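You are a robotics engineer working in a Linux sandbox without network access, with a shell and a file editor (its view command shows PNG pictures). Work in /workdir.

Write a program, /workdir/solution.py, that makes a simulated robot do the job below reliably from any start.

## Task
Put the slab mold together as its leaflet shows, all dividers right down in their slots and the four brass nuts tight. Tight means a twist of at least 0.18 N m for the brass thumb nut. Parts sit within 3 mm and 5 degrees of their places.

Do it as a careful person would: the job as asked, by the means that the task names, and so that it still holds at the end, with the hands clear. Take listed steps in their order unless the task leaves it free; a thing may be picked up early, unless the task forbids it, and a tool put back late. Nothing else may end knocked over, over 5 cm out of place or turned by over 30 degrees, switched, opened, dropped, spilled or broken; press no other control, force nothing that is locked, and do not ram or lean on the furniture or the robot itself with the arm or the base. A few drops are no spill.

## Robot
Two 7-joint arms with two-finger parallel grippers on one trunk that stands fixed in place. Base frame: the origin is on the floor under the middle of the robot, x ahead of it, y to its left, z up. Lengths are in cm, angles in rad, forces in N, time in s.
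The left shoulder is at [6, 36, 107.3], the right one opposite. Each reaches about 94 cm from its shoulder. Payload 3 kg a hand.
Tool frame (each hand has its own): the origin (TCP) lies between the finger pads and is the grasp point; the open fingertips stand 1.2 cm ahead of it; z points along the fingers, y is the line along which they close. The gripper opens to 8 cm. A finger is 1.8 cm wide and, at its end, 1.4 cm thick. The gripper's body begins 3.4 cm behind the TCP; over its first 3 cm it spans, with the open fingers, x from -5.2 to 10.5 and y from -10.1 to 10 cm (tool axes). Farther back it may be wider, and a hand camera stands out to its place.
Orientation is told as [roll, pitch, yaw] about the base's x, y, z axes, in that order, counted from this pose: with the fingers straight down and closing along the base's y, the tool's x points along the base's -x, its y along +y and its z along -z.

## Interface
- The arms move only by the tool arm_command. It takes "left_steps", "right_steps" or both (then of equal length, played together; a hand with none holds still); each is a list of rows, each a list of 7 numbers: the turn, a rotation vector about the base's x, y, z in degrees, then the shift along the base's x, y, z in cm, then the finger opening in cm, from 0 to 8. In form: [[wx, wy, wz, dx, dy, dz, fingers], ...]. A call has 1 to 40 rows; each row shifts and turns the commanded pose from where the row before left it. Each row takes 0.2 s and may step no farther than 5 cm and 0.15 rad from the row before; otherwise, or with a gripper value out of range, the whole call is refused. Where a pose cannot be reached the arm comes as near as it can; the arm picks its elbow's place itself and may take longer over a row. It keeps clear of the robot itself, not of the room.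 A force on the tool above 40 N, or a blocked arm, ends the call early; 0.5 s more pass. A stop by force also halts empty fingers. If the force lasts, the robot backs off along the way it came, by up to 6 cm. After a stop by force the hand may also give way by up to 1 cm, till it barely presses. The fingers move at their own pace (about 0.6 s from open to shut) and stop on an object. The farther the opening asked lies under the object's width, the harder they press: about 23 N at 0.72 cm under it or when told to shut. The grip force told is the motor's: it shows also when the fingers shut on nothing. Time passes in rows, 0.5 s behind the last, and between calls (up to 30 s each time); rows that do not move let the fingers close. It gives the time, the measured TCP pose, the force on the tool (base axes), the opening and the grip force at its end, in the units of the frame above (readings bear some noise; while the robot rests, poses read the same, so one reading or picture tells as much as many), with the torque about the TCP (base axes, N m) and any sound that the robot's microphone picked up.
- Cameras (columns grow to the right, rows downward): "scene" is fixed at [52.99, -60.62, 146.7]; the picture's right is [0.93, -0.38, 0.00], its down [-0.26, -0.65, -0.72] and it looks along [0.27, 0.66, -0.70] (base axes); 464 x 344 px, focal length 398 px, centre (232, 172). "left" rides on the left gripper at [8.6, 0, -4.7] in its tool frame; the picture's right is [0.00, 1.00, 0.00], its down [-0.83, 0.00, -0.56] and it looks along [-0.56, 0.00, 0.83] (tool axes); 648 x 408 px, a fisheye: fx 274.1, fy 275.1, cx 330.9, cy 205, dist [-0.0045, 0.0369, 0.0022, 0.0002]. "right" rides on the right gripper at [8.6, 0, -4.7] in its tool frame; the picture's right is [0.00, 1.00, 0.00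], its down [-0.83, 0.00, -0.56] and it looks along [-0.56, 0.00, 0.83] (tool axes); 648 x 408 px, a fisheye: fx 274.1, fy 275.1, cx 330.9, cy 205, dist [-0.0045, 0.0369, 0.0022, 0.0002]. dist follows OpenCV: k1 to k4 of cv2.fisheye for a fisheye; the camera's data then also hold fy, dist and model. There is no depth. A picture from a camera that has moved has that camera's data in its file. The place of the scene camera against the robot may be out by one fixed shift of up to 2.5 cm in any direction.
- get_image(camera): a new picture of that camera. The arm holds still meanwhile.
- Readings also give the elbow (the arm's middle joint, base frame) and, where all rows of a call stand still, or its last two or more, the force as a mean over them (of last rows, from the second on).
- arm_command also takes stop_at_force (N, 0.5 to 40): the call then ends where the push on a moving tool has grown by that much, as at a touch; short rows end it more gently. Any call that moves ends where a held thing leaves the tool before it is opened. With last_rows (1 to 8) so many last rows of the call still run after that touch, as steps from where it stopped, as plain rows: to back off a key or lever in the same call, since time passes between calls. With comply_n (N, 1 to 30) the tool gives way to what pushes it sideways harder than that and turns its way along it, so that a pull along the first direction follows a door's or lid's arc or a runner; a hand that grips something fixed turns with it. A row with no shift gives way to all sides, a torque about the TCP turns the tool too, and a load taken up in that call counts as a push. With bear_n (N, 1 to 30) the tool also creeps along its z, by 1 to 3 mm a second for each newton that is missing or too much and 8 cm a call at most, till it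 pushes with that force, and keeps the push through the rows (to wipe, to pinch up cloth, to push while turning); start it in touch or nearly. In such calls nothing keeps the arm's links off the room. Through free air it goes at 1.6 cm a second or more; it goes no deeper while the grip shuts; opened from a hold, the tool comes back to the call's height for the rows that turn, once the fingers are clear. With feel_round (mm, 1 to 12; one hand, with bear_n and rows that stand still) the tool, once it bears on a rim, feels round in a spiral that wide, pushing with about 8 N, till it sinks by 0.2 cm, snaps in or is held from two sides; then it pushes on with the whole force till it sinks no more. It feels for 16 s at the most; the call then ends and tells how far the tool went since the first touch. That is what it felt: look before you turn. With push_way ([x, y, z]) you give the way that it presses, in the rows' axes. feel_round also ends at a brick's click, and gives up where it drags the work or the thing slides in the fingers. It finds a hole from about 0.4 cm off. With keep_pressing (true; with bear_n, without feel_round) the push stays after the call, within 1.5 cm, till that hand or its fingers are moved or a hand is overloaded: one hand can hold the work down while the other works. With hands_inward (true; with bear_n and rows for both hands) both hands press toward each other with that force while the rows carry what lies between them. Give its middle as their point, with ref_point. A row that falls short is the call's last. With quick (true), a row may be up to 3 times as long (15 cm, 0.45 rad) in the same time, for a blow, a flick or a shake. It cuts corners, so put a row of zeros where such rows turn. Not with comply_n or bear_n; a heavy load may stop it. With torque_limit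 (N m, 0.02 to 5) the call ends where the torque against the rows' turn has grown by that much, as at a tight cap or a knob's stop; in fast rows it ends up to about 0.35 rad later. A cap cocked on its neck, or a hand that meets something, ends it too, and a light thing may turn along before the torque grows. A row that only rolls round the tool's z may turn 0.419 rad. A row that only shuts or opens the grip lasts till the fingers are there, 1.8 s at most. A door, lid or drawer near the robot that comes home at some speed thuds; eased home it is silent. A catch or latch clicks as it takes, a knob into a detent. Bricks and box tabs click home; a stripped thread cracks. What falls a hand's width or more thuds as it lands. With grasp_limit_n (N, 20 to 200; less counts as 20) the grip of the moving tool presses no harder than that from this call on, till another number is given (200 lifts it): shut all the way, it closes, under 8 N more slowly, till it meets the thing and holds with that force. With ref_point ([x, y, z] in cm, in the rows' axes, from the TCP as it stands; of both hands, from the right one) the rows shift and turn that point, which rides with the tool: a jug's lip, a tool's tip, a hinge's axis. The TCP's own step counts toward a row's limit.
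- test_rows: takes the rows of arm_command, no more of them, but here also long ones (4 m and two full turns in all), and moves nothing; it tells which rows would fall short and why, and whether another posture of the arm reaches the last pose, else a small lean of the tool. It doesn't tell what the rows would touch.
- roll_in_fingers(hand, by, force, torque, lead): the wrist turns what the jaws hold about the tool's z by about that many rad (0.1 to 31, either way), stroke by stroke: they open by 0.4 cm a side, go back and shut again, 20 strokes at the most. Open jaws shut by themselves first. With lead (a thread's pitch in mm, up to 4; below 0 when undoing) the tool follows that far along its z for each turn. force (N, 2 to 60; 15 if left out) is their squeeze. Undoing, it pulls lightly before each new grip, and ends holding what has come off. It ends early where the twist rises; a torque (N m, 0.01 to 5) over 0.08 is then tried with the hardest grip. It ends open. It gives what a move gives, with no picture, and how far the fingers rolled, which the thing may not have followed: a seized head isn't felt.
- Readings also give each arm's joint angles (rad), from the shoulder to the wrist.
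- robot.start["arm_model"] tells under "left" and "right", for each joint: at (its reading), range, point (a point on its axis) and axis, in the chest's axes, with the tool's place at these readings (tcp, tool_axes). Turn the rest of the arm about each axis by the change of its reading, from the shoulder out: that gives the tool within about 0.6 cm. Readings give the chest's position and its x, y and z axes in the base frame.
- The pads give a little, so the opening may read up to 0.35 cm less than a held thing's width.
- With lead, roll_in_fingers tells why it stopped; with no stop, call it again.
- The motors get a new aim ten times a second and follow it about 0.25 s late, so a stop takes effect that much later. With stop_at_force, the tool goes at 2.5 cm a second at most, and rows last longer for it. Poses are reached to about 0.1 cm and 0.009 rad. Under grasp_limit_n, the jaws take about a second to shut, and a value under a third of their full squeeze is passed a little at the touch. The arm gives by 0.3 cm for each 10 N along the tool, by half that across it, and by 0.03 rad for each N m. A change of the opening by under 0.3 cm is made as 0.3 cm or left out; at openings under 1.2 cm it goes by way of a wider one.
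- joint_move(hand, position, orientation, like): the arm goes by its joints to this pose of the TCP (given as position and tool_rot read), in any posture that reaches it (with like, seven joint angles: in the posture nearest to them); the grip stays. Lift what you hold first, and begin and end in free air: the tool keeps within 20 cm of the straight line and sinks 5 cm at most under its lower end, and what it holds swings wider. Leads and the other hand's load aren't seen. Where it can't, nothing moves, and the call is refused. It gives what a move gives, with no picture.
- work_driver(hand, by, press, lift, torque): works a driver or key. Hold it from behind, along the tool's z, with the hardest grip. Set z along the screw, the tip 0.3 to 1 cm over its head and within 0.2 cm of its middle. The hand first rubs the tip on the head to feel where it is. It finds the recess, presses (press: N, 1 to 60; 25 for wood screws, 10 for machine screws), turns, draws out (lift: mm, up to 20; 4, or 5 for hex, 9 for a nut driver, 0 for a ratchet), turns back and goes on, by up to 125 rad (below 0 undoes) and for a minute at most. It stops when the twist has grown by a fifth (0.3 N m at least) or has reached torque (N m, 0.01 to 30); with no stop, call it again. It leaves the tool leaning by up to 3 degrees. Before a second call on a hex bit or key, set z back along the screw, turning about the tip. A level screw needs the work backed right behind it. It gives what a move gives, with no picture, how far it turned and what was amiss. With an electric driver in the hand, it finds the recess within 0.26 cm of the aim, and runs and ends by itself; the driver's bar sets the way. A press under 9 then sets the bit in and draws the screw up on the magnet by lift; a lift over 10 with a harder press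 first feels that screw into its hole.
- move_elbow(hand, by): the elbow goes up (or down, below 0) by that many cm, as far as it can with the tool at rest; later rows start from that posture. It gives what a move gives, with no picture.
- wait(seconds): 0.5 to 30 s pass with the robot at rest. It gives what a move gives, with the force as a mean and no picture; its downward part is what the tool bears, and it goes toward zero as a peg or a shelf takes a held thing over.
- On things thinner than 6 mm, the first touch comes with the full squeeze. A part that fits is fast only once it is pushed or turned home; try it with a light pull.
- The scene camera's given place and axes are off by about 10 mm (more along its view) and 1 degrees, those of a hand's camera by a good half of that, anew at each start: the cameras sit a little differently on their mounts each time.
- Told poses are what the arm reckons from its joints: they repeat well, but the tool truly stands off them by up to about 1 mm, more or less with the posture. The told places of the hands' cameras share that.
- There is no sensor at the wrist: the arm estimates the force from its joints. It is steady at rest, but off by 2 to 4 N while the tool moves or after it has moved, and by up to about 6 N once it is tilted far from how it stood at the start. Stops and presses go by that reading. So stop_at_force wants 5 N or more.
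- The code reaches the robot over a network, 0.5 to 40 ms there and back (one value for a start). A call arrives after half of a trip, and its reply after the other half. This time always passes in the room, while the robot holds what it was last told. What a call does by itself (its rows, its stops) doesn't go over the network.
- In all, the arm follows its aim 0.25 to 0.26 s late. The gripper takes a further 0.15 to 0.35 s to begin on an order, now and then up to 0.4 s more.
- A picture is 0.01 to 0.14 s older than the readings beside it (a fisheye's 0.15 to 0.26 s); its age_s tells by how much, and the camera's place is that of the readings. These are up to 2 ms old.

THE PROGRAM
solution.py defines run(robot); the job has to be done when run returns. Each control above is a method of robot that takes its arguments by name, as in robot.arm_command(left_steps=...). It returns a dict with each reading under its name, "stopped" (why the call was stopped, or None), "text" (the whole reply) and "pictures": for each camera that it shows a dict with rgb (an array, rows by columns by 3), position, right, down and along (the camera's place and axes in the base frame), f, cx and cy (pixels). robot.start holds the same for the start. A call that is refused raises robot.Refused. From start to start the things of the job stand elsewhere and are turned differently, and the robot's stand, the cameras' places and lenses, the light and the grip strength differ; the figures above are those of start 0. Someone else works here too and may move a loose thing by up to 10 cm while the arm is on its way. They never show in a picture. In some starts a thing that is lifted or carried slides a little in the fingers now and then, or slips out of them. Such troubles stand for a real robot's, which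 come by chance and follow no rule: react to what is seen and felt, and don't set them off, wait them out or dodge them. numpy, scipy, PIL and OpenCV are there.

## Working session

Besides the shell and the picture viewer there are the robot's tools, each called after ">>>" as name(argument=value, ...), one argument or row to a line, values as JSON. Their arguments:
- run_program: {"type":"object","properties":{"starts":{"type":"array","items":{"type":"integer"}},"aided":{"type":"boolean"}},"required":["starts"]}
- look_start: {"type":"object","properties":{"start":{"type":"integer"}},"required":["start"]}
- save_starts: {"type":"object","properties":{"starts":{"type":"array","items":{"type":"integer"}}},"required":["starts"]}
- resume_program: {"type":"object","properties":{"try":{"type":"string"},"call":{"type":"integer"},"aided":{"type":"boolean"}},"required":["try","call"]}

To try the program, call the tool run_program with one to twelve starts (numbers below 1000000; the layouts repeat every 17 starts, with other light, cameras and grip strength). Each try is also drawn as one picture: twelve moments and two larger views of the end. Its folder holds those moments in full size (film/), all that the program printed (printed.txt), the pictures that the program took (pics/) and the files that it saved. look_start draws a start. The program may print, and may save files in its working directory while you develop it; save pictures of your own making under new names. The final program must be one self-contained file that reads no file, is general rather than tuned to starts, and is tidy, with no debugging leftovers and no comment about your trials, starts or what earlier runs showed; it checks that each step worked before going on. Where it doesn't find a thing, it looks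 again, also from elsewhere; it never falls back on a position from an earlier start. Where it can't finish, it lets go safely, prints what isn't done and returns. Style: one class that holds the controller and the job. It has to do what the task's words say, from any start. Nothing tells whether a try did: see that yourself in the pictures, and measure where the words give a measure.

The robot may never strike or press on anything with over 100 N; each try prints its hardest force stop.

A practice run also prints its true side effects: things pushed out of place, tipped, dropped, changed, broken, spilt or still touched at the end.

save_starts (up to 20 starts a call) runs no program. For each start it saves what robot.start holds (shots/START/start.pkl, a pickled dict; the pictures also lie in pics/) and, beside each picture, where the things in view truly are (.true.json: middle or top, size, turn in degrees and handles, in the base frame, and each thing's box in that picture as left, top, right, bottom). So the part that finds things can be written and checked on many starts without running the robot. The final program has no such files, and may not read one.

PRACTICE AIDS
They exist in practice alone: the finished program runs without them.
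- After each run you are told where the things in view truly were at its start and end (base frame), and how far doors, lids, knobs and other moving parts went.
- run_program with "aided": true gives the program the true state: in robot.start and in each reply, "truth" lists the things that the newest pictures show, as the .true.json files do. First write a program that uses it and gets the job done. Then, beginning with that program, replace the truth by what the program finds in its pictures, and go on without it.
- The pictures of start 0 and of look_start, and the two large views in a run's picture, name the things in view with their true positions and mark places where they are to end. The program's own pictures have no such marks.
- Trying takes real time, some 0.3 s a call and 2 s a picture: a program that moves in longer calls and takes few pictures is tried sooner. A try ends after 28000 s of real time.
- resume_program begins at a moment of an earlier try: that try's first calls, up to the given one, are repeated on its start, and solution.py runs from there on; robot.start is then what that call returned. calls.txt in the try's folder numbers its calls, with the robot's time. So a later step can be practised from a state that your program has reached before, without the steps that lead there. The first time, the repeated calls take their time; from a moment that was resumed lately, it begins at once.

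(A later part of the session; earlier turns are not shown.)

View /workdir/v/a.png

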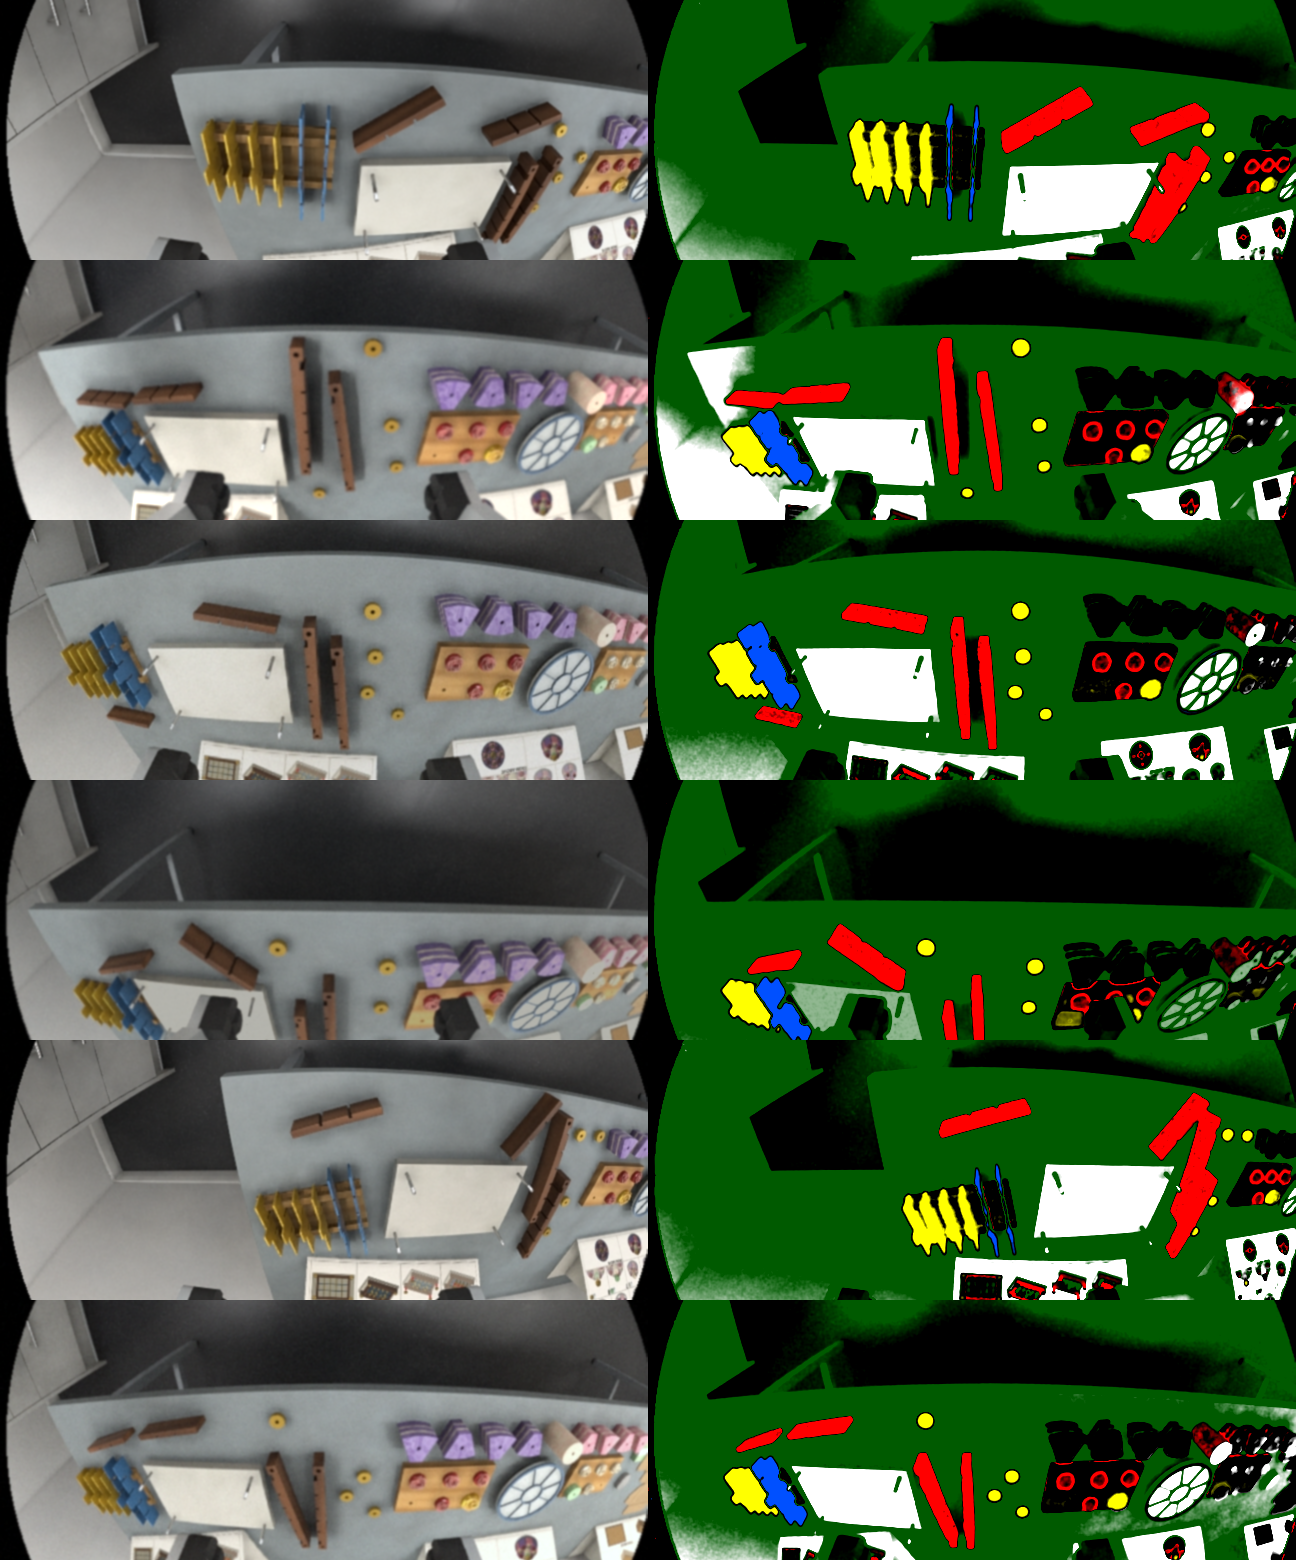

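```bash
cd /workdir; ls -la . dev runs; cat dev/eng2.py; cat dev/eng.py; cat dev/basic.py; cat dev/lib.py
```

```text
.:
total 40
drwxr-xr-x  8 agent agent 4096 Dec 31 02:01 .
drwxr-xr-x 22 root  root  4096 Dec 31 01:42 ..
drwxr-xr-x  2 agent agent 4096 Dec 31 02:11 dev
drwxr-xr-x  2 agent agent 4096 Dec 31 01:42 pics
drwxr-xr-x  7 agent agent 4096 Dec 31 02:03 runs
drwxr-xr-x 19 agent agent 4096 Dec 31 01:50 shots
-rw-r--r--  1 agent agent 2838 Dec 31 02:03 solution.py
drwxr-xr-x  3 agent agent 4096 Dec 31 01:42 start0
drwxr-xr-x  2 agent agent 4096 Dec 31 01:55 v

dev:
total 88
drwxr-xr-x 2 agent agent  4096 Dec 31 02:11 .
drwxr-xr-x 8 agent agent  4096 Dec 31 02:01 ..
-rw-r--r-- 1 agent agent   457 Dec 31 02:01 K0.pkl
-rw-r--r-- 1 agent agent  1354 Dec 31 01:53 basic.py
-rw-r--r-- 1 agent agent  1414 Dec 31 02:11 c1.py
-rw-r--r-- 1 agent agent  1258 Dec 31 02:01 eng.py
-rw-r--r-- 1 agent agent 10802 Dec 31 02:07 eng2.py
-rw-r--r-- 1 agent agent 25628 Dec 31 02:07 fit.pkl
-rw-r--r-- 1 agent agent  2790 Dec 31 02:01 g1.py
-rw-r--r-- 1 agent agent  2808 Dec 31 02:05 g2.py
-rw-r--r-- 1 agent agent  2796 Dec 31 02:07 g3.py
-rw-r--r-- 1 agent agent  1675 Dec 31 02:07 g4.py
-rw-r--r-- 1 agent agent   927 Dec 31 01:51 lib.py
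-rw-r--r-- 1 agent agent   510 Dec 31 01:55 mont.py

runs:
total 28
drwxr-xr-x 7 agent agent 4096 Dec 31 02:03 .
drwxr-xr-x 8 agent agent 4096 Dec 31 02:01 ..
drwxr-xr-x 3 agent agent 4096 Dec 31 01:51 002_start3
drwxr-xr-x 4 agent agent 4096 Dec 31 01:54 003_start0
drwxr-xr-x 4 agent agent 4096 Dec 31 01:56 004_start0
drwxr-xr-x 4 agent agent 4096 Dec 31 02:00 005_start0
drwxr-xr-x 4 agent agent 4096 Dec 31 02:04 006_start0
import sys; sys.path.insert(0,'/workdir/dev')
from eng import *
from types import SimpleNamespace as NS
from scipy.ndimage import gaussian_filter1d
TABLE,WHITE,BROWN,BLUE,YELLOW,BRASS,STEEL,WOOD,DARK,MASK=range(10)
G=dict(h=2.2,sx=11.25,sy=6.9,sr=.3,hr=.36,wx=9.6,ww=1.32,wd=.56,gx=(1.83,5.49),gw=.42,gd=.5,dx=2.05,sd=.46,dh=3.9,tw=2.6,nh=1.95,nw=.42,dt=.3)
GAM=2.2
def comb(length,y0,y1,z0,z1,cuts):
    xs=[-length/2]+[e for c,w in sorted(cuts) for e in(c-w/2,c+w/2)]+[length/2]
    return [((a,y0,z0),(b,y1,z1)) for a,b in zip(xs[::2],xs[1::2])]
def shape(boxes,mat,cyls=(),holes=()):
    B=np.array(boxes,float).reshape(-1,2,3); P=[]; D=[]; E=[]
    for lo,hi in B:
        for a in range(3):
            b,c=[k for k in range(3) if k!=a]
            n=max(1,int(round((hi[a]-lo[a])/.15)))
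            for u in(lo[b],hi[b]):
                for w in(lo[c],hi[c]):
                    p=np.zeros((n,3)); p[:,a]=lo[a]+(np.arange(n)+.5)*(hi[a]-lo[a])/n; p[:,b]=u; p[:,c]=w
                    cnt=0
                    for sb in(-.01,.01):
                        for sc in(-.01,.01):
                            q=p.copy(); q[:,b]+=sb; q[:,c]+=sc
                            cnt=cnt+((q[:,None]>B[:,0])&(q[:,None]<B[:,1])).all(2).any(1)
                    k=cnt%2==1; P.append(p[k]); D.append(np.tile(np.eye(3)[a],(k.sum(),1)))
    for x,y,r,z in [(x,y,r,z) for x,y,r,z0,z1,m in cyls for z in(z0,z1)]+[(x,y,r,z) for x,y,r,z0,z1 in holes for z in(z0,z1)]:
        n=int(2*np.pi*r/.12); a=np.arange(n)*2*np.pi/n
        P.append(np.c_[x+r*np.cos(a),y+r*np.sin(a),np.full(n,z)]); D.append(np.c_[-np.sin(a),np.cos(a),np.zeros(n)])
    corners=np.vstack([B.reshape(-1,3)]+[[(x-r,y-r,z0),(x+r,y+r,z1)] for x,y,r,z0,z1,m in cyls])
    return NS(boxes=B,mat=mat,cyls=cyls,holes=holes,P=np.vstack(P),D=np.vstack(D),bound=np.array([[corners.min(0),corners.max(0)]]))
def shapes(g=G):
    g=NS(**g); S={}
    S['base']=shape([((-13,-8.6,0),(13,8.6,g.h))],WHITE,[(a*g.sx,b*g.sy,g.sr,g.h,7.5,STEEL) for a in(-1,1) for b in(-1,1)])
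    nar=[(s*x,g.gw) for x in g.gx for s in(-1,1)]; wide=[(-g.wx,g.ww),(g.wx,g.ww)]
    S['long']=shape([((-12.2,-.9+g.wd,0),(12.2,.9,4))]+comb(24.4,-.9,-.9+g.wd,0,4,nar+wide),BROWN,holes=[(s*g.sx,0,g.hr,0,4) for s in(-1,1)])
    S['short']=shape([((-6.5,-.6+g.sd,0),(6.5,.6,4))]+comb(13,-.6,-.6+g.sd,0,4,[(-g.dx,g.gw),(g.dx,g.gw)]),BROWN)
    t=g.dt/2; tab=[((-g.tw/2,-t,g.dh),(g.tw/2,t,5.9))]
    S['blue']=shape([((-9.4,-t,0),(9.4,t,g.nh))]+comb(18.8,-t,t,g.nh,g.dh,[(x,g.nw) for x,_ in nar])+tab,BLUE)
    S['yellow']=shape([((-6.5,-t,g.nh),(6.5,t,g.dh))]+comb(13,-t,t,0,g.nh,[(-g.dx,g.nw),(g.dx,g.nw)])+tab,YELLOW)
    S['nut']=shape([],BRASS,[(0,0,1.3,.4,1.4,BRASS),(0,0,.7,0,.4,BRASS)],[(0,0,.3,0,1.4)])
    S['holder']=shape([((-9.5,-5.6,0),(9.5,5.6,.6)),((-9.5,-4.8,.6),(9.5,-3.2,1.8)),((-9.5,3.2,.6),(9.5,4.8,1.8))],WOOD)
    return S
def handshape(w):
    b=[((-3.5,-10.5,-9),(3.8,10.5,-3.2))]
    for s in(-1,1):
        for x,y0,y1,z0,z1 in((1.15,-.15,1.65,-1.2,1.4),(1.3,.1,2.9,-3.6,-.9)):
            ys=sorted((s*(w/2+y0),s*(w/2+y1))); b.append(((-x,ys[0],z0),(x,ys[1],z1)))
    B=np.array(b); return NS(boxes=B,mat=MASK,cyls=(),holes=(),bound=np.array([[B[:,0].min(0),B[:,1].max(0)]]))
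def slabs(o,d,B):
    i=1/np.where(abs(d)<1e-9,1e-9,d); a=(B[:,0]-o)*i[:,None]; b=(B[:,1]-o)*i[:,None]
    n=np.minimum(a,b); t=n.max(2); f=np.maximum(a,b).min(2)
    return t,f,n
def cast(origin,dirs,items,table=74.):
    N=len(dirs); T=np.where(dirs[:,2]<-1e-3,(table-.02-origin[2])/np.minimum(dirs[:,2],-1e-3),1e4); I=np.full(N,-1); M=np.zeros(N,int); Nn=np.tile([0,0,1.],(N,1))
    for k,(s,P) in enumerate(items):
        o=(origin-P[:3,3])@P[:3,:3]; D=dirs@P[:3,:3]
        t,f,_=slabs(o,D,s.bound); j=np.flatnonzero((t[:,0]<f[:,0])&(f[:,0]>0)&(t[:,0]<T))
        if not len(j): continue
        d=D[j]; r=np.arange(len(j)); best=np.full(len(j),np.inf); nor=np.zeros((len(j),3)); mat=np.full(len(j),s.mat)
        if len(s.boxes):
            t,f,n=slabs(o,d,s.boxes); t=np.where((t<f)&(t>0),t,np.inf); b=t.argmin(1); best=t[r,b]; ax=n[r,b].argmax(1); nor[r,ax]=-np.sign(d[r,ax])
        for x,y,rad,z0,z1,m in s.cyls:
            e=o[:2]-(x,y); A=(d[:,:2]**2).sum(1)+1e-12; Bq=d[:,:2]@e; q=Bq*Bq-A*(e@e-rad*rad); sq=np.sqrt(np.maximum(q,0))
            dz=np.where(abs(d[:,2])<1e-9,1e-9,d[:,2]); za,zb=(z0-o[2])/dz,(z1-o[2])/dz; zn=np.minimum(za,zb); side=(-Bq-sq)/A
            t=np.maximum(zn,side); hit=(q>0)&(t<np.minimum(np.maximum(za,zb),(-Bq+sq)/A))&(t>0)&(t<best)
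            nn=np.where((zn>side)[:,None],np.outer(-np.sign(dz),[0,0,1]),np.c_[(e+t[:,None]*d[:,:2])/rad,np.zeros(len(j))])
            best=np.where(hit,t,best); nor[hit]=nn[hit]; mat[hit]=m
        h=best<T[j]; X=o+np.where(h,best,0)[:,None]*d
        for x,y,rad,z0,z1 in s.holes: mat[(np.hypot(X[:,0]-x,X[:,1]-y)<rad)&(abs(nor[:,2])>.5)]=DARK
        jj=j[h]; T[jj]=best[h]; I[jj]=k; M[jj]=mat[h]; Nn[jj]=nor[h]@P[:3,:3].T
    return T,I,M,Nn
TOP=np.array([(140,145,145),(225,220,205),(140,95,75),(70,110,155),(190,155,55),(200,160,60),(150,150,150),(150,110,65),(40,30,25),(90,90,90)],float)
SIDE=TOP*np.array([1,.62,.5,.55,.6,.6,.8,.6,1,1])[:,None]
def tone(M,N):
    u=np.clip(N[:,2:],0,1); return TOP[M]*u+SIDE[M]*(1-u)
def samples(v,C,items,k,gap=1.5,table=74.):
    s,T=items[k]; P,D=[s.P],[s.D]; o=app(inv(T),C[:3,3])
    for x,y,r,z0,z1,m in s.cyls:
        e=o[:2]-(x,y); L=np.linalg.norm(e)
        if L>r*1.05:
            z=np.arange(z0+.075,z1,.15)
            for a in np.arctan2(e[1],e[0])+np.array([-1,1])*np.arccos(r/L):
                P.append(np.c_[np.full(len(z),x+r*np.cos(a)),np.full(len(z),y+r*np.sin(a)),z]); D.append(np.tile([0,0,1.],(len(z),1)))
    P,D=np.vstack(P),np.vstack(D); A=inv(C)@T; c=app(A,P); u=project(v,c); t=project(v,c+D@A[:3,:3].T*.01)-u; L=np.linalg.norm(t,axis=1)+1e-9
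    H,W=v['rgb'].shape[:2]
    ok=(u[:,0]>5)&(u[:,0]<W-6)&(u[:,1]>5)&(u[:,1]<H-6)&(np.hypot(u[:,0]-v['cx'],u[:,1]-v['cy'])<312)&((np.arange(len(P))*.618034)%1<L*15/gap)
    P,D,c,u,t=P[ok],D[ok],c[ok],u[ok],(t/L[:,None])[ok]
    dist=np.linalg.norm(c,axis=1); ok=cast(C[:3,3],(c/dist[:,None])@C[:3,:3].T,items,table)[0]>dist-.06
    P,D,u,t=P[ok],D[ok],u[ok],t[ok]; n=np.c_[t[:,1],-t[:,0]]
    off=np.array([-3,-1.6,-.4,.4,1.6,3]); _,I,M,N=cast(C[:3,3],rays(v,u[:,None]+n[:,None]*off[:,None]).reshape(-1,3)@C[:3,:3].T,items,table)
    col=tone(M,N).reshape(-1,6,3); M=M.reshape(-1,6); I=I.reshape(-1,6)
    step=col[:,3]-col[:,2]; size=np.linalg.norm(step,axis=1)
    near=np.linalg.norm(col[:,1]-col[:,2],axis=1)+np.linalg.norm(col[:,4]-col[:,3],axis=1)
    ok=(size>20)&(M!=MASK).all(1)&(near<.35*size)&((I[:,2]==k)|(I[:,3]==k))
    return NS(P=P[ok],D=D[ok],u=u[ok],t=t[ok],n=n[ok],step=step[ok],M=M[ok][:,2:4],N=N.reshape(-1,6,3)[ok][:,2:4])
def measure(v,S,rng):
    s=np.arange(-rng-2,rng+2.01,.5); N=len(S.u)
    if not N: S.q=S.u; S.w=np.zeros(0); S.off=S.w; return S
    pts=(S.u[:,None,None]+S.n[:,None,None]*s[None,:,None,None]+S.t[:,None,None]*np.array([-.8,.8])[None,None,:,None]).reshape(N,-1,2).astype(np.float32)
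    prof=cv2.remap(v['f32'],pts[...,0],pts[...,1],cv2.INTER_CUBIC).reshape(N,len(s),2,3).mean(2)
    size=np.linalg.norm(S.step,axis=1); g=gaussian_filter1d((prof*(S.step/size[:,None])[:,None]).sum(2),1.3,axis=1,order=1)*2
    peak=np.zeros_like(g); peak[:,1:-1]=np.where((g[:,1:-1]>=g[:,:-2])&(g[:,1:-1]>g[:,2:]),g[:,1:-1],0); peak[:,abs(s)>rng]=0
    i=np.clip((np.minimum(peak,size[:,None]*.3)*np.exp(-.5*(s/rng)**2)).argmax(1),1,len(s)-2); r=np.arange(N)
    lin=gaussian_filter1d((np.maximum(prof,0)/255)**GAM,1.3,axis=1,order=1); gl=(lin*lin[r,i][:,None]).sum(2)
    j=i.copy()
    for _ in range(2): j=np.clip(j+np.argmax([gl[r,j-1],gl[r,j],gl[r,j+1]],0)-1,1,len(s)-2)
    a,b,c=gl[r,j-1],gl[r,j],gl[r,j+1]; S.off=s[j]+.25*np.clip((a-c)/np.minimum(a-2*b+c,-1e-14),-1,1)
    S.q=S.u+S.n*S.off[:,None]; S.g=peak[r,i]; S.w=np.clip((peak[r,i]-np.maximum(3,.05*size))/12,0,1); return S
def var(T,sig): return NS(T=T.copy(),T0=T.copy(),sig=np.broadcast_to(np.array(sig,float),6).copy())
def chain(c):
    T=np.eye(4); out=[]
    for f in c:
        T=T@(f if isinstance(f,np.ndarray) else f.T)
        if not isinstance(f,np.ndarray): out.append((f,T))
    return T,out
def fit(views,ranges,lens=None,verbose=False):
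    """views: list of (v, camera chain, [(shape, chain, measured?)])"""
    for rng in ranges:
        obs=[]
        for v,cc,things in views:
            C=chain(cc)[0]; items=[(s,chain(c)[0]) for s,c,_ in things]
            obs+=[(v,cc,c,measure(v,samples(v,C,items,k,max(1.5,rng/2)),rng),k) for k,(s,c,use) in enumerate(things) if use]
        V=list({id(f):f for _,cc,c,_,_ in obs for f in cc+c if not isinstance(f,np.ndarray)}.values()); ix={id(f):6*i for i,f in enumerate(V)}; n=6*len(V)
        for it in range(4):
            H=np.zeros((n+6,n+6)); b=np.zeros(n+6); sc=max(.4,rng/(2+it))
            for f in V:
                i=ix[id(f)]; H[i:i+6,i:i+6]+=np.diag(f.sig**-2); b[i:i+6]-=twist(inv(f.T0)@f.T)/f.sig**2
            H[n:,n:]+=np.eye(6)*(1e-2 if lens else 1e12)
            for v,cc,c,S,k in obs:
                if not len(S.P): S.r=S.w; continue
                C,fc=chain(cc); T,ft=chain(c); X=app(T,S.P); Ci=inv(C); u=project(v,app(Ci,X)); S.r=r=((S.q-u)*S.n).sum(1)
                g=np.stack([((project(v,app(Ci,X+e*1e-3))-u)*S.n).sum(1)*1e3 for e in np.eye(3)],1); J=np.zeros((len(r),n+6))
                for sg,fs in((1,ft),(-1,fc)):
                    for f,A in fs:
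                        gl=g@A[:3,:3]; i=ix[id(f)]; J[:,i:i+6]+=sg*np.c_[gl,np.cross(app(inv(A),X),gl)]
                if lens:
                    for j,key in enumerate(('f','fy','cx','cy')): J[:,n+j]=((project({**v,key:v[key]+1},app(Ci,X))-u)*S.n).sum(1)
                    for j in range(2): J[:,n+4+j]=((project({**v,'dist':v['dist']+np.eye(4)[j]*.01},app(Ci,X))-u)*S.n).sum(1)
                w=S.w/(1+(r/sc)**2)/.6**2; H+=J.T@(J*w[:,None]); b+=J.T@(w*r)
            x=np.linalg.solve(H,b)
            for f in V: i=ix[id(f)]; f.T=f.T@pose(x[i:i+3],x[i+3:i+6])
            if lens:
                for v,_,_ in views:
                    for j,key in enumerate(('f','fy','cx','cy')): v[key]+=x[n+j]
                    v['dist']=v['dist']+np.r_[x[n+4:]*.01,0,0]
        r=np.concatenate([S.r[S.w>.3] for *_,S,k in obs])
        if verbose: print(rng,len(r),np.median(abs(r)).round(3),(abs(r)<1).mean().round(3))
    cov=np.linalg.inv(H)
    for f in V: i=ix[id(f)]; f.sd=np.sqrt(np.diag(cov)[i:i+6])
    return obs
def draw(v,obs,sc=2):
    im=cv2.resize(v['rgb'],None,fx=sc,fy=sc,interpolation=cv2.INTER_CUBIC)
    for vv,_,_,S,k in obs:
        if vv is v:
            for u,r,w in zip(S.u,S.r,S.w):
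                x,y=np.int32((u+.5)*sc); im[y,x]=(0,0,255) if w<.1 else (0,255,0) if abs(r)<.7 else (255,0,0)
    return im
import numpy as np, cv2
from scipy.spatial.transform import Rotation as Rot
def pose(p=(0,0,0),r=(0,0,0)):
    T=np.eye(4); T[:3,:3]=Rot.from_rotvec(r).as_matrix(); T[:3,3]=p; return T
inv=np.linalg.inv
def app(T,X): return X@T[:3,:3].T+T[:3,3]
def twist(T): return np.r_[T[:3,3],Rot.from_matrix(T[:3,:3]).as_rotvec()]
def project(v,c):
    r=np.hypot(c[...,0],c[...,1])+1e-12; t=np.arctan2(r,c[...,2]); k=v['dist']; t2=t*t
    td=t*(1+t2*(k[0]+t2*(k[1]+t2*(k[2]+t2*k[3]))))/r
    return np.stack([v['cx']+v['f']*td*c[...,0],v['cy']+v['fy']*td*c[...,1]],-1)
def rays(v,uv):
    x=(uv[...,0]-v['cx'])/v['f']; y=(uv[...,1]-v['cy'])/v['fy']; r=np.hypot(x,y)+1e-12
    t=np.linspace(0,1.6,400); k=v['dist']; t2=t*t
    th=np.interp(r,t*(1+t2*(k[0]+t2*(k[1]+t2*(k[2]+t2*k[3])))),t)
    return np.stack([np.sin(th)*x/r,np.sin(th)*y/r,np.cos(th)],-1)
def camT(p):
    T=np.eye(4); u,_,w=np.linalg.svd(np.array([p['right'],p['down'],p['along']]).T); T[:3,:3]=u@w; T[:3,3]=p['position']; return T
def rect(v,C,T,x0,x1,y0,y1,s):
    xs=np.arange(x0,x1,1/s); ys=np.arange(y1,y0,-1/s)
    X=np.stack(np.broadcast_arrays(xs[None,:],ys[:,None],0.),-1)
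    uv=project(v,app(inv(C)@T,X)).astype(np.float32)
    return cv2.remap(v['rgb'],uv[...,0],uv[...,1],cv2.INTER_CUBIC)
import numpy as np, pickle, time
from scipy.spatial.transform import Rotation as Rot
R0=np.diag([-1.,1,-1])
def rot(r,p,y): return Rot.from_euler('xyz',[r,p,y],degrees=True).as_matrix()@R0
class B:
    def __init__(s,robot):
        s.r=robot; s.s=robot.start; s.g={h:s.s[h+'_grip_width'] for h in('left','right')}; s.log=[]
    def pose(s,h): return np.array(s.s[h+'_position']),Rot.from_euler('xyz',s.s[h+'_tool_rot']).as_matrix()@R0
    def rows(s,h,p,R,g=None,step=3.,ang=.12):
        p0,Q=s.pose(h); w=Rot.from_matrix(R@Q.T).as_rotvec(); d=np.array(p,float)-p0
        n=int(max(1,np.ceil(np.linalg.norm(d)/step),np.ceil(np.linalg.norm(w)/ang)))
        g=s.g[h] if g is None else g
        return [list(np.degrees(w/n))+list(d/n)+[min(8,g)]]*n
    def go(s,h,p,R,g=None,step=3.,ang=.12,**k):
        rows=s.rows(h,p,R,g,step,ang)
        if g is not None: s.g[h]=g
        for i in range(0,len(rows),40):
            s.s=s.r.arm_command(**{h+'_steps':rows[i:i+40]},**k)
        p1,R1=s.pose(h)
        print(h,'to',np.round(p,2),'err',np.round(p1-p,2),np.round(Rot.from_matrix(R1@R.T).as_rotvec(),3),'F',s.s[h+'_ft_force'],'w',s.s[h+'_grip_width'],s.s['stopped'],'q',s.s[h+'_joint angles'],'t',s.s['time'])
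        return s.s
    def pic(s,c):
        r=s.r.get_image(camera=c); s.log.append({k:v for k,v in r.items() if k!='pictures'}); return r
import numpy as np, cv2, pickle, json
def load(png):
    d=json.load(open(png[:-4]+'.json')); d={k:(np.array(v,float) if isinstance(v,list) else v) for k,v in d.items()}
    d['rgb']=cv2.imread(png)[:,:,::-1].copy(); return d
def proj(p,X):
    R=np.array([p['right'],p['down'],p['along']]); c=(np.asarray(X,float)-p['position'])@R.T
    if 'dist' in p:
        r=np.hypot(c[...,0],c[...,1])+1e-12; t=np.arctan2(r,c[...,2]); k=p['dist']
        td=t*(1+k[0]*t**2+k[1]*t**4+k[2]*t**6+k[3]*t**8)
        return np.stack([p['cx']+p['f']*td*c[...,0]/r,p['cy']+p['fy']*td*c[...,1]/r],-1)
    return np.stack([p['cx']+p['f']*c[...,0]/c[...,2],p['cy']+p['f']*c[...,1]/c[...,2]],-1)
def ortho(p,z,x0,x1,y0,y1,s):
    xs=np.arange(x1,x0,-1/s); ys=np.arange(y1,y0,-1/s)
    X=np.stack(np.broadcast_arrays(xs[:,None],ys[None,:],z),-1)
    uv=proj(p,X).astype(np.float32)
    return cv2.remap(p['rgb'],uv[...,0],uv[...,1],cv2.INTER_CUBIC)
```

View /workdir/start0/pics/000_scene.png

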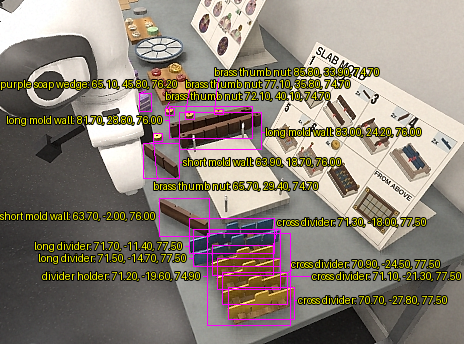

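```bash
cd /workdir; cat dev/c1.py; cat dev/g3.py; cat solution.py; ls shots/0 shots/0/pics runs/006_start0 runs/006_start0/pics | head -120; cat shots/0/pics/*scene*.true.json | head -c 2500
```

```text
from eng import *
import pickle
def sm(x,a,b): return np.clip((x-a)/(b-a),0,1)
ims=[]
for i,c in [(0,'right'),(3,'left'),(9,'left'),(8,'left'),(13,'right'),(16,'left')]:
    v=pickle.load(open(f'/workdir/shots/{i}/start.pkl','rb'))['pictures'][c]; C=camT(v)
    g=np.stack(np.meshgrid(np.arange(58,92,1.),np.arange(-28,45,1.),[74.]),-1).reshape(-1,3); u=project(v,app(inv(C),g)); ok=(u[:,0]>30)&(u[:,0]<618)&(u[:,1]>0)&(u[:,1]<400)
    f=cv2.GaussianBlur(v['rgb'].astype(np.float32),(0,0),.8); px=f[u[ok,1].astype(int),u[ok,0].astype(int)]; t=np.median(px,0)
    for _ in range(4): t=np.median(px[(abs(np.log((px+4)/(t+4))-np.log((px+4)/(t+4)).mean(1)[:,None]).max(1)<.06)&(abs(np.log((px+4)/(t+4)).mean(1))<.25)],0)
    n=f/t*[140,146,146]; L=np.log(n+6); a=L[...,0]-L[...,1]; b=L[...,2]-L[...,1]; sat=np.hypot(a,b); hue=np.degrees(np.arctan2(-b,a)); lum=n.mean(2)/144
    print(i,t)
    brown=sm(sat,.14,.22)*sm(hue,5,15)*sm(hue,52,44); yel=sm(sat,.3,.5)*sm(hue,62,70)*sm(hue,110,100); blue=sm(sat,.18,.28)*sm(abs(hue+142),35,20); white=sm(sat,.22,.16)*sm(lum,1.15,1.3)
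    table=sm(sat,.13,.08)*sm(lum,.3,.45)*sm(lum,1.3,1.15)
    o=brown[...,None]*[255,0,0]+yel[...,None]*[255,255,0]+blue[...,None]*[0,80,255]+white[...,None]*[255,255,255]+table[...,None]*[0,90,0]
    ims.append(np.hstack([np.clip(n,0,255),np.clip(o,0,255)]).astype(np.uint8)[70:330])
cv2.imwrite('/workdir/v/a.png',np.vstack(ims)[:,:,::-1])
from g2 import *
import eng2
def dims(obs,things,S):
    from collections import defaultdict
    out={}
    for kind in('base','long','short','blue','yellow'):
        rows=[];rs=[];ws=[];keys={}
        for v,cc,c,O,k in obs:
            if things[k][0]!=kind or not len(O.P): continue
            A=inv(chain(cc)[0])@chain(c)[0]; u=project(v,app(A,O.P)); r=((O.q-u)*O.n).sum(1)
            g=np.stack([((project(v,app(A,O.P+e*1e-3))-u)*O.n).sum(1)*1e3 for e in np.eye(3)],1)
            rnd=[(x,y,rr) for x,y,rr,*_ in list(S[kind].cyls)+list(S[kind].holes)]
            for P,Dd,gg,rr,w in zip(O.P,O.D,g,r,O.w):
                if w<.2: continue
                row={}; cy=[c_ for c_ in rnd if abs(np.hypot(P[0]-c_[0],P[1]-c_[1])-c_[2])<1e-4]
                if cy:
                    x,y,rad=cy[0]; row={('cx',):gg[0]*np.sign(x),('cy',):gg[1]*(np.sign(y) or 1),('r',P[2]>6 if kind=='base' else 0):(gg[0]*(P[0]-x)+gg[1]*(P[1]-y))/rad}
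                    if abs(Dd[2])<.5: row[('cz',round(P[2],2))]=gg[2]
                else:
                    for a in range(3):
                        if abs(Dd[a])<.5:
                            sym=a==0 or(a==1 and kind not in('long','short'))
                            row[('xyz'[a],round(float(abs(P[a]) if sym else P[a]),3))]=gg[a]*(np.sign(P[a]) if sym else 1)
                rows.append({keys.setdefault(k_,len(keys)):x for k_,x in row.items()}); rs.append(rr); ws.append(w)
        J=np.zeros((len(rows),len(keys)))
        for i,row in enumerate(rows):
            for j,x in row.items(): J[i,j]=x
        r=np.array(rs); x=np.zeros(len(keys))
        for it in range(8):
            w=np.array(ws)/(1+((r-J@x)/.5)**2); x=np.linalg.solve(J.T@(J*w[:,None])+np.eye(len(x))*10,J.T@(w*r))
        print(kind,' '.join(f"{k[0]}{k[1] if len(k)>1 else ''}:{x[j]:+.3f}({(J[:,j]!=0).sum()})" for k,j in sorted(keys.items(),key=lambda e:str(e[0]))))
if __name__=='__main__':
    K,things,perts=pickle.load(open('fit.pkl','rb'))
    for d,p in zip(D,perts): d['pert']=p
    things[0][1].T[2,3]=74
    S=shapes(); views,K,things=build(S,K,things)
    obs=fit(views,[3,2,2],verbose=True); dims(obs,things,S)
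    for h in K: print(h,twist(inv(nom[h])@K[h].T))
    print([round(f.T[2,3],3) for k,f in things]); print(np.array([twist(d['pert'].T) for d in D[:34]]).std(0))
    pickle.dump((K,things,[d['pert'] for d in D[:34]]),open('/workdir/dev/fit.pkl','wb'))
    C=lambda i:chain(views[i][1])[0]; V=lambda i:views[i][0]; T=lambda k:things[k][1].T; side=lambda y:pose((0,y,0),(np.pi/2,0,0))
    ims=[rect(V(24),C(24),T(6)@side(.15),-10,4,-.5,6.3,70),rect(V(27),C(27),T(10)@side(-.15),-7,7,-.5,6.3,70),rect(V(26),C(26),T(9)@side(-.15),-7,7,-.5,6.3,70)]
    cv2.imwrite('/workdir/v/a.png',np.vstack([cv2.resize(i,(980,i.shape[0])) for i in ims])[:,:,::-1])
import numpy as np, pickle, time
from scipy.spatial.transform import Rotation as Rot
R0=np.diag([-1.,1,-1])
def rot(r,p,y): return Rot.from_euler('xyz',[r,p,y],degrees=True).as_matrix()@R0
class B:
    def __init__(s,robot):
        s.r=robot; s.s=robot.start; s.g={h:s.s[h+'_grip_width'] for h in('left','right')}; s.log=[]
    def pose(s,h): return np.array(s.s[h+'_position']),Rot.from_euler('xyz',s.s[h+'_tool_rot']).as_matrix()@R0
    def rows(s,h,p,R,g=None,step=3.,ang=.12):
        p0,Q=s.pose(h); w=Rot.from_matrix(R@Q.T).as_rotvec(); d=np.array(p,float)-p0
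        n=int(max(1,np.ceil(np.linalg.norm(d)/step),np.ceil(np.linalg.norm(w)/ang)))
        g=s.g[h] if g is None else g
        return [list(np.degrees(w/n))+list(d/n)+[min(8,g)]]*n
    def go(s,h,p,R,g=None,step=3.,ang=.12,**k):
        rows=s.rows(h,p,R,g,step,ang)
        if g is not None: s.g[h]=g
        for i in range(0,len(rows),40):
            s.s=s.r.arm_command(**{h+'_steps':rows[i:i+40]},**k)
        p1,R1=s.pose(h)
        print(h,'to',np.round(p,2),'err',np.round(p1-p,2),np.round(Rot.from_matrix(R1@R.T).as_rotvec(),3),'F',s.s[h+'_ft_force'],'w',s.s[h+'_grip_width'],s.s['stopped'],'q',s.s[h+'_joint angles'],'t',s.s['time'])
        return s.s
    def pic(s,c):
        r=s.r.get_image(camera=c); s.log.append({k:v for k,v in r.items() if k!='pictures'}); return r
def run(robot):
    b=B(robot); D=[]
    def shot(h,p,e,g=None):
        b.go(h,p,rot(*e),g); s=robot.wait(seconds=1); r=robot.get_image(camera=h)
        D.append(dict(hand=h,read={k:v for k,v in s.items() if k!='pictures'},pic=r['pictures'][h]))
    b.go('right',[45,-45,105],rot(0,0,0))
    for p,e in [([66,6,98],(0,0,0)),([70,6,90],(0,0,0)),([74,6,88],(0,15,0)),([72,14,88],(0,0,-40)),([70,0,90],(0,0,35)),([76,12,88],(0,0,-90)),([72,16,88],(0,-20,0)),([72,20,92],(-20,0,0)),([72,12,92],(20,0,0)),
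                ([73,26,86],(0,0,0)),([75,26,84],(0,10,0)),([78,24,85],(0,0,90)),([75,25,85],(0,0,70)),([79,30,86],(0,0,90)),([66,19,84],(0,0,0)),([62,17,83],(0,15,20)),([66,29,80],(0,0,0)),([72,38,80],(0,-20,0)),([74,39,81],(0,0,0))]:
        shot('left',p,e)
    for g in (4,1.8,0): shot('left',[60,30,95],(0,0,0),g)
    b.go('left',[50,40,100],rot(0,0,0),8)
    b.go('right',[60,-20,100],rot(0,0,0))
    for p,e in [([66,-20,92],(0,0,0)),([70,-14,88],(0,0,0)),([71,-14,87],(0,0,-70)),([71,-20,86],(0,0,-90)),([71,-24,87],(0,0,80)),([71,-31,84],(0,0,88)),([70,-25,86],(0,-15,40)),([64,-2,84],(0,0,35)),([72,0,90],(0,0,30)),([72,0,92],(0,20,0)),([72,0,92],(0,-20,0)),([72,0,92],(-20,0,0))]:
        shot('right',p,e)
    b.go('right',[62,-15,100],rot(0,0,0))
    b.go('right',[62,-8,100],rot(0,0,90))
    for g,yaw in((8,0),(8,-90),(0,-90),(0,-180)):
        b.go('left',[62,22,90],rot(0,0,yaw),g)
        shot('right',[62,-4,94],(0,-45,90))
    pickle.dump(D,open('D.pkl','wb'))
runs/006_start0:
D.pkl
calls.txt
film
film.png
pics
printed.txt
solution.py

runs/006_start0/pics:
000_left.json
000_left.png
000_right.json
000_right.png
000_scene.json
000_scene.png
005_left.json
005_left.png
008_left.json
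008_left.png
012_left.json
012_left.png
015_left.json
015_left.png
019_left.json
019_left.png
023_left.json
023_left.png
027_left.json
027_left.png
030_left.json
030_left.png
034_left.json
034_left.png
037_left.json
037_left.png
041_left.json
041_left.png
045_left.json
045_left.png
048_left.json
048_left.png
052_left.json
052_left.png
056_left.json
056_left.png
059_left.json
059_left.png
063_left.json
063_left.png
066_left.json
066_left.png
070_left.json
070_left.png
073_left.json
073_left.png
077_left.json
077_left.png
080_left.json
080_left.png
086_right.json
086_right.png
090_right.json
090_right.png
093_right.json
093_right.png
097_right.json
097_right.png
101_right.json
101_right.png
104_right.json
104_right.png
108_right.json
108_right.png
111_right.json
111_right.png
115_right.json
115_right.png
118_right.json
118_right.png
122_right.json
122_right.png
125_right.json
125_right.png
132_right.json
132_right.png
137_right.json
137_right.png
141_right.json
141_right.png
146_right.json
146_right.png

shots/0:
pics
start.pkl

shots/0/pics:
000_left.json
000_left.png
000_left.true.json
000_right.json
000_right.png
000_right.true.json
000_scene.json
000_scene.png
000_scene.true.json
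{"time_s": 0.0, "things": [{"name": "long mold wall", "centre": [83.0, 24.2, 76.0], "size": [24.4, 1.8, 4.0], "yaw": 3.0, "tilt": 0, "foot_top_z": [74.0, 78.0], "box": [179, 112, 261, 149]}, {"name": "short mold wall", "centre": [63.7, -2.0, 76.0], "size": [13.0, 1.2, 4.0], "yaw": 125.0, "tilt": 0, "foot_top_z": [74.0, 78.0], "box": [159, 198, 209, 236]}, {"name": "long divider", "centre": [71.7, -11.4, 77.5], "size": [18.8, 0.3, 5.9], "yaw": -3.0, "tilt": 0, "foot_top_z": [74.6, 80.5], "box": [189, 218, 274, 253]}, {"name": "long mold wall", "centre": [81.7, 28.8, 76.0], "size": [24.4, 1.8, 4.0], "yaw": -2.0, "tilt": 0, "foot_top_z": [74.0, 78.0], "box": [169, 106, 252, 138]}, {"name": "short mold wall", "centre": [63.9, 18.7, 76.0], "size": [13.0, 1.2, 4.0], "yaw": -67.0, "tilt": 0, "foot_top_z": [74.0, 78.0], "box": [143, 143, 179, 178]}, {"name": "long divider", "centre": [71.5, -14.7, 77.5], "size": [18.8, 0.3, 5.9], "yaw": -3.0, "tilt": 0, "foot_top_z": [74.6, 80.5], "box": [193, 229, 280, 266]}, {"name": "cross divider", "centre": [71.3, -18.0, 77.5], "size": [13.0, 0.3, 5.9], "yaw": -3.0, "tilt": 0, "foot_top_z": [74.6, 80.5], "box": [212, 245, 273, 275]}, {"name": "cross divider", "centre": [71.1, -21.3, 77.5], "size": [13.0, 0.3, 5.9], "yaw": -3.0, "tilt": 0, "foot_top_z": [74.6, 80.5], "box": [217, 258, 280, 289]}, {"name": "cross divider", "centre": [70.9, -24.5, 77.5], "size": [13.0, 0.3, 5.9], "yaw": -3.0, "tilt": 0, "foot_top_z": [74.6, 80.5], "box": [222, 272, 287, 304]}, {"name": "cross divider", "centre": [70.7, -27.8, 77.5], "size": [13.0, 0.3, 5.9], "yaw": -3.0, "tilt": 0, "foot_top_z": [74.6, 80.5], "box": [228, 287, 294, 319]}, {"name": "brass thumb nut", "centre": [72.1, 40.1, 74.7], "size": [2.6, 2.6, 1.4], "yaw": 162.0, "tilt": 0, "foot_top_z": [74.0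, 75.4], "box": [165, 108, 174, 115]}, {"name": "brass thumb nut", "centre": [65.7, 29.4, 74.7], "size": [2.6, 2.6, 1.4], "yaw": 2.0, "tilt": 0, "foot_top_z": [74.0, 75.4], "box": [153, 133, 162, 141]}, {"name": "brass thumb nut", "centre": [77.1, 35.8, 74.7], "size": [2.6, 2.6, 1.4], "yaw": -150.0, "tilt": 0, "foot_top_z": [74.0, 75.4], "box": [185, 111, 194, 119]}, {"name": "brass thumb nut", "centre": [85.8, 33.9, 74.7], "size": [2.6, 2.6, 1.4], "yaw": 105.0, "tilt": 0, "foot_top_z": [74.0, 75.4], "box": [214, 109, 223, 114]}, {"name": "divider holder", "centre": [71.2, -19.6, 74.9], "size": [19.0, 11.2, 1.8], "yaw": -93.0, "tilt": 0, "foot_top_z": [74.0, 75.8], "box": [207, 233, 290
```

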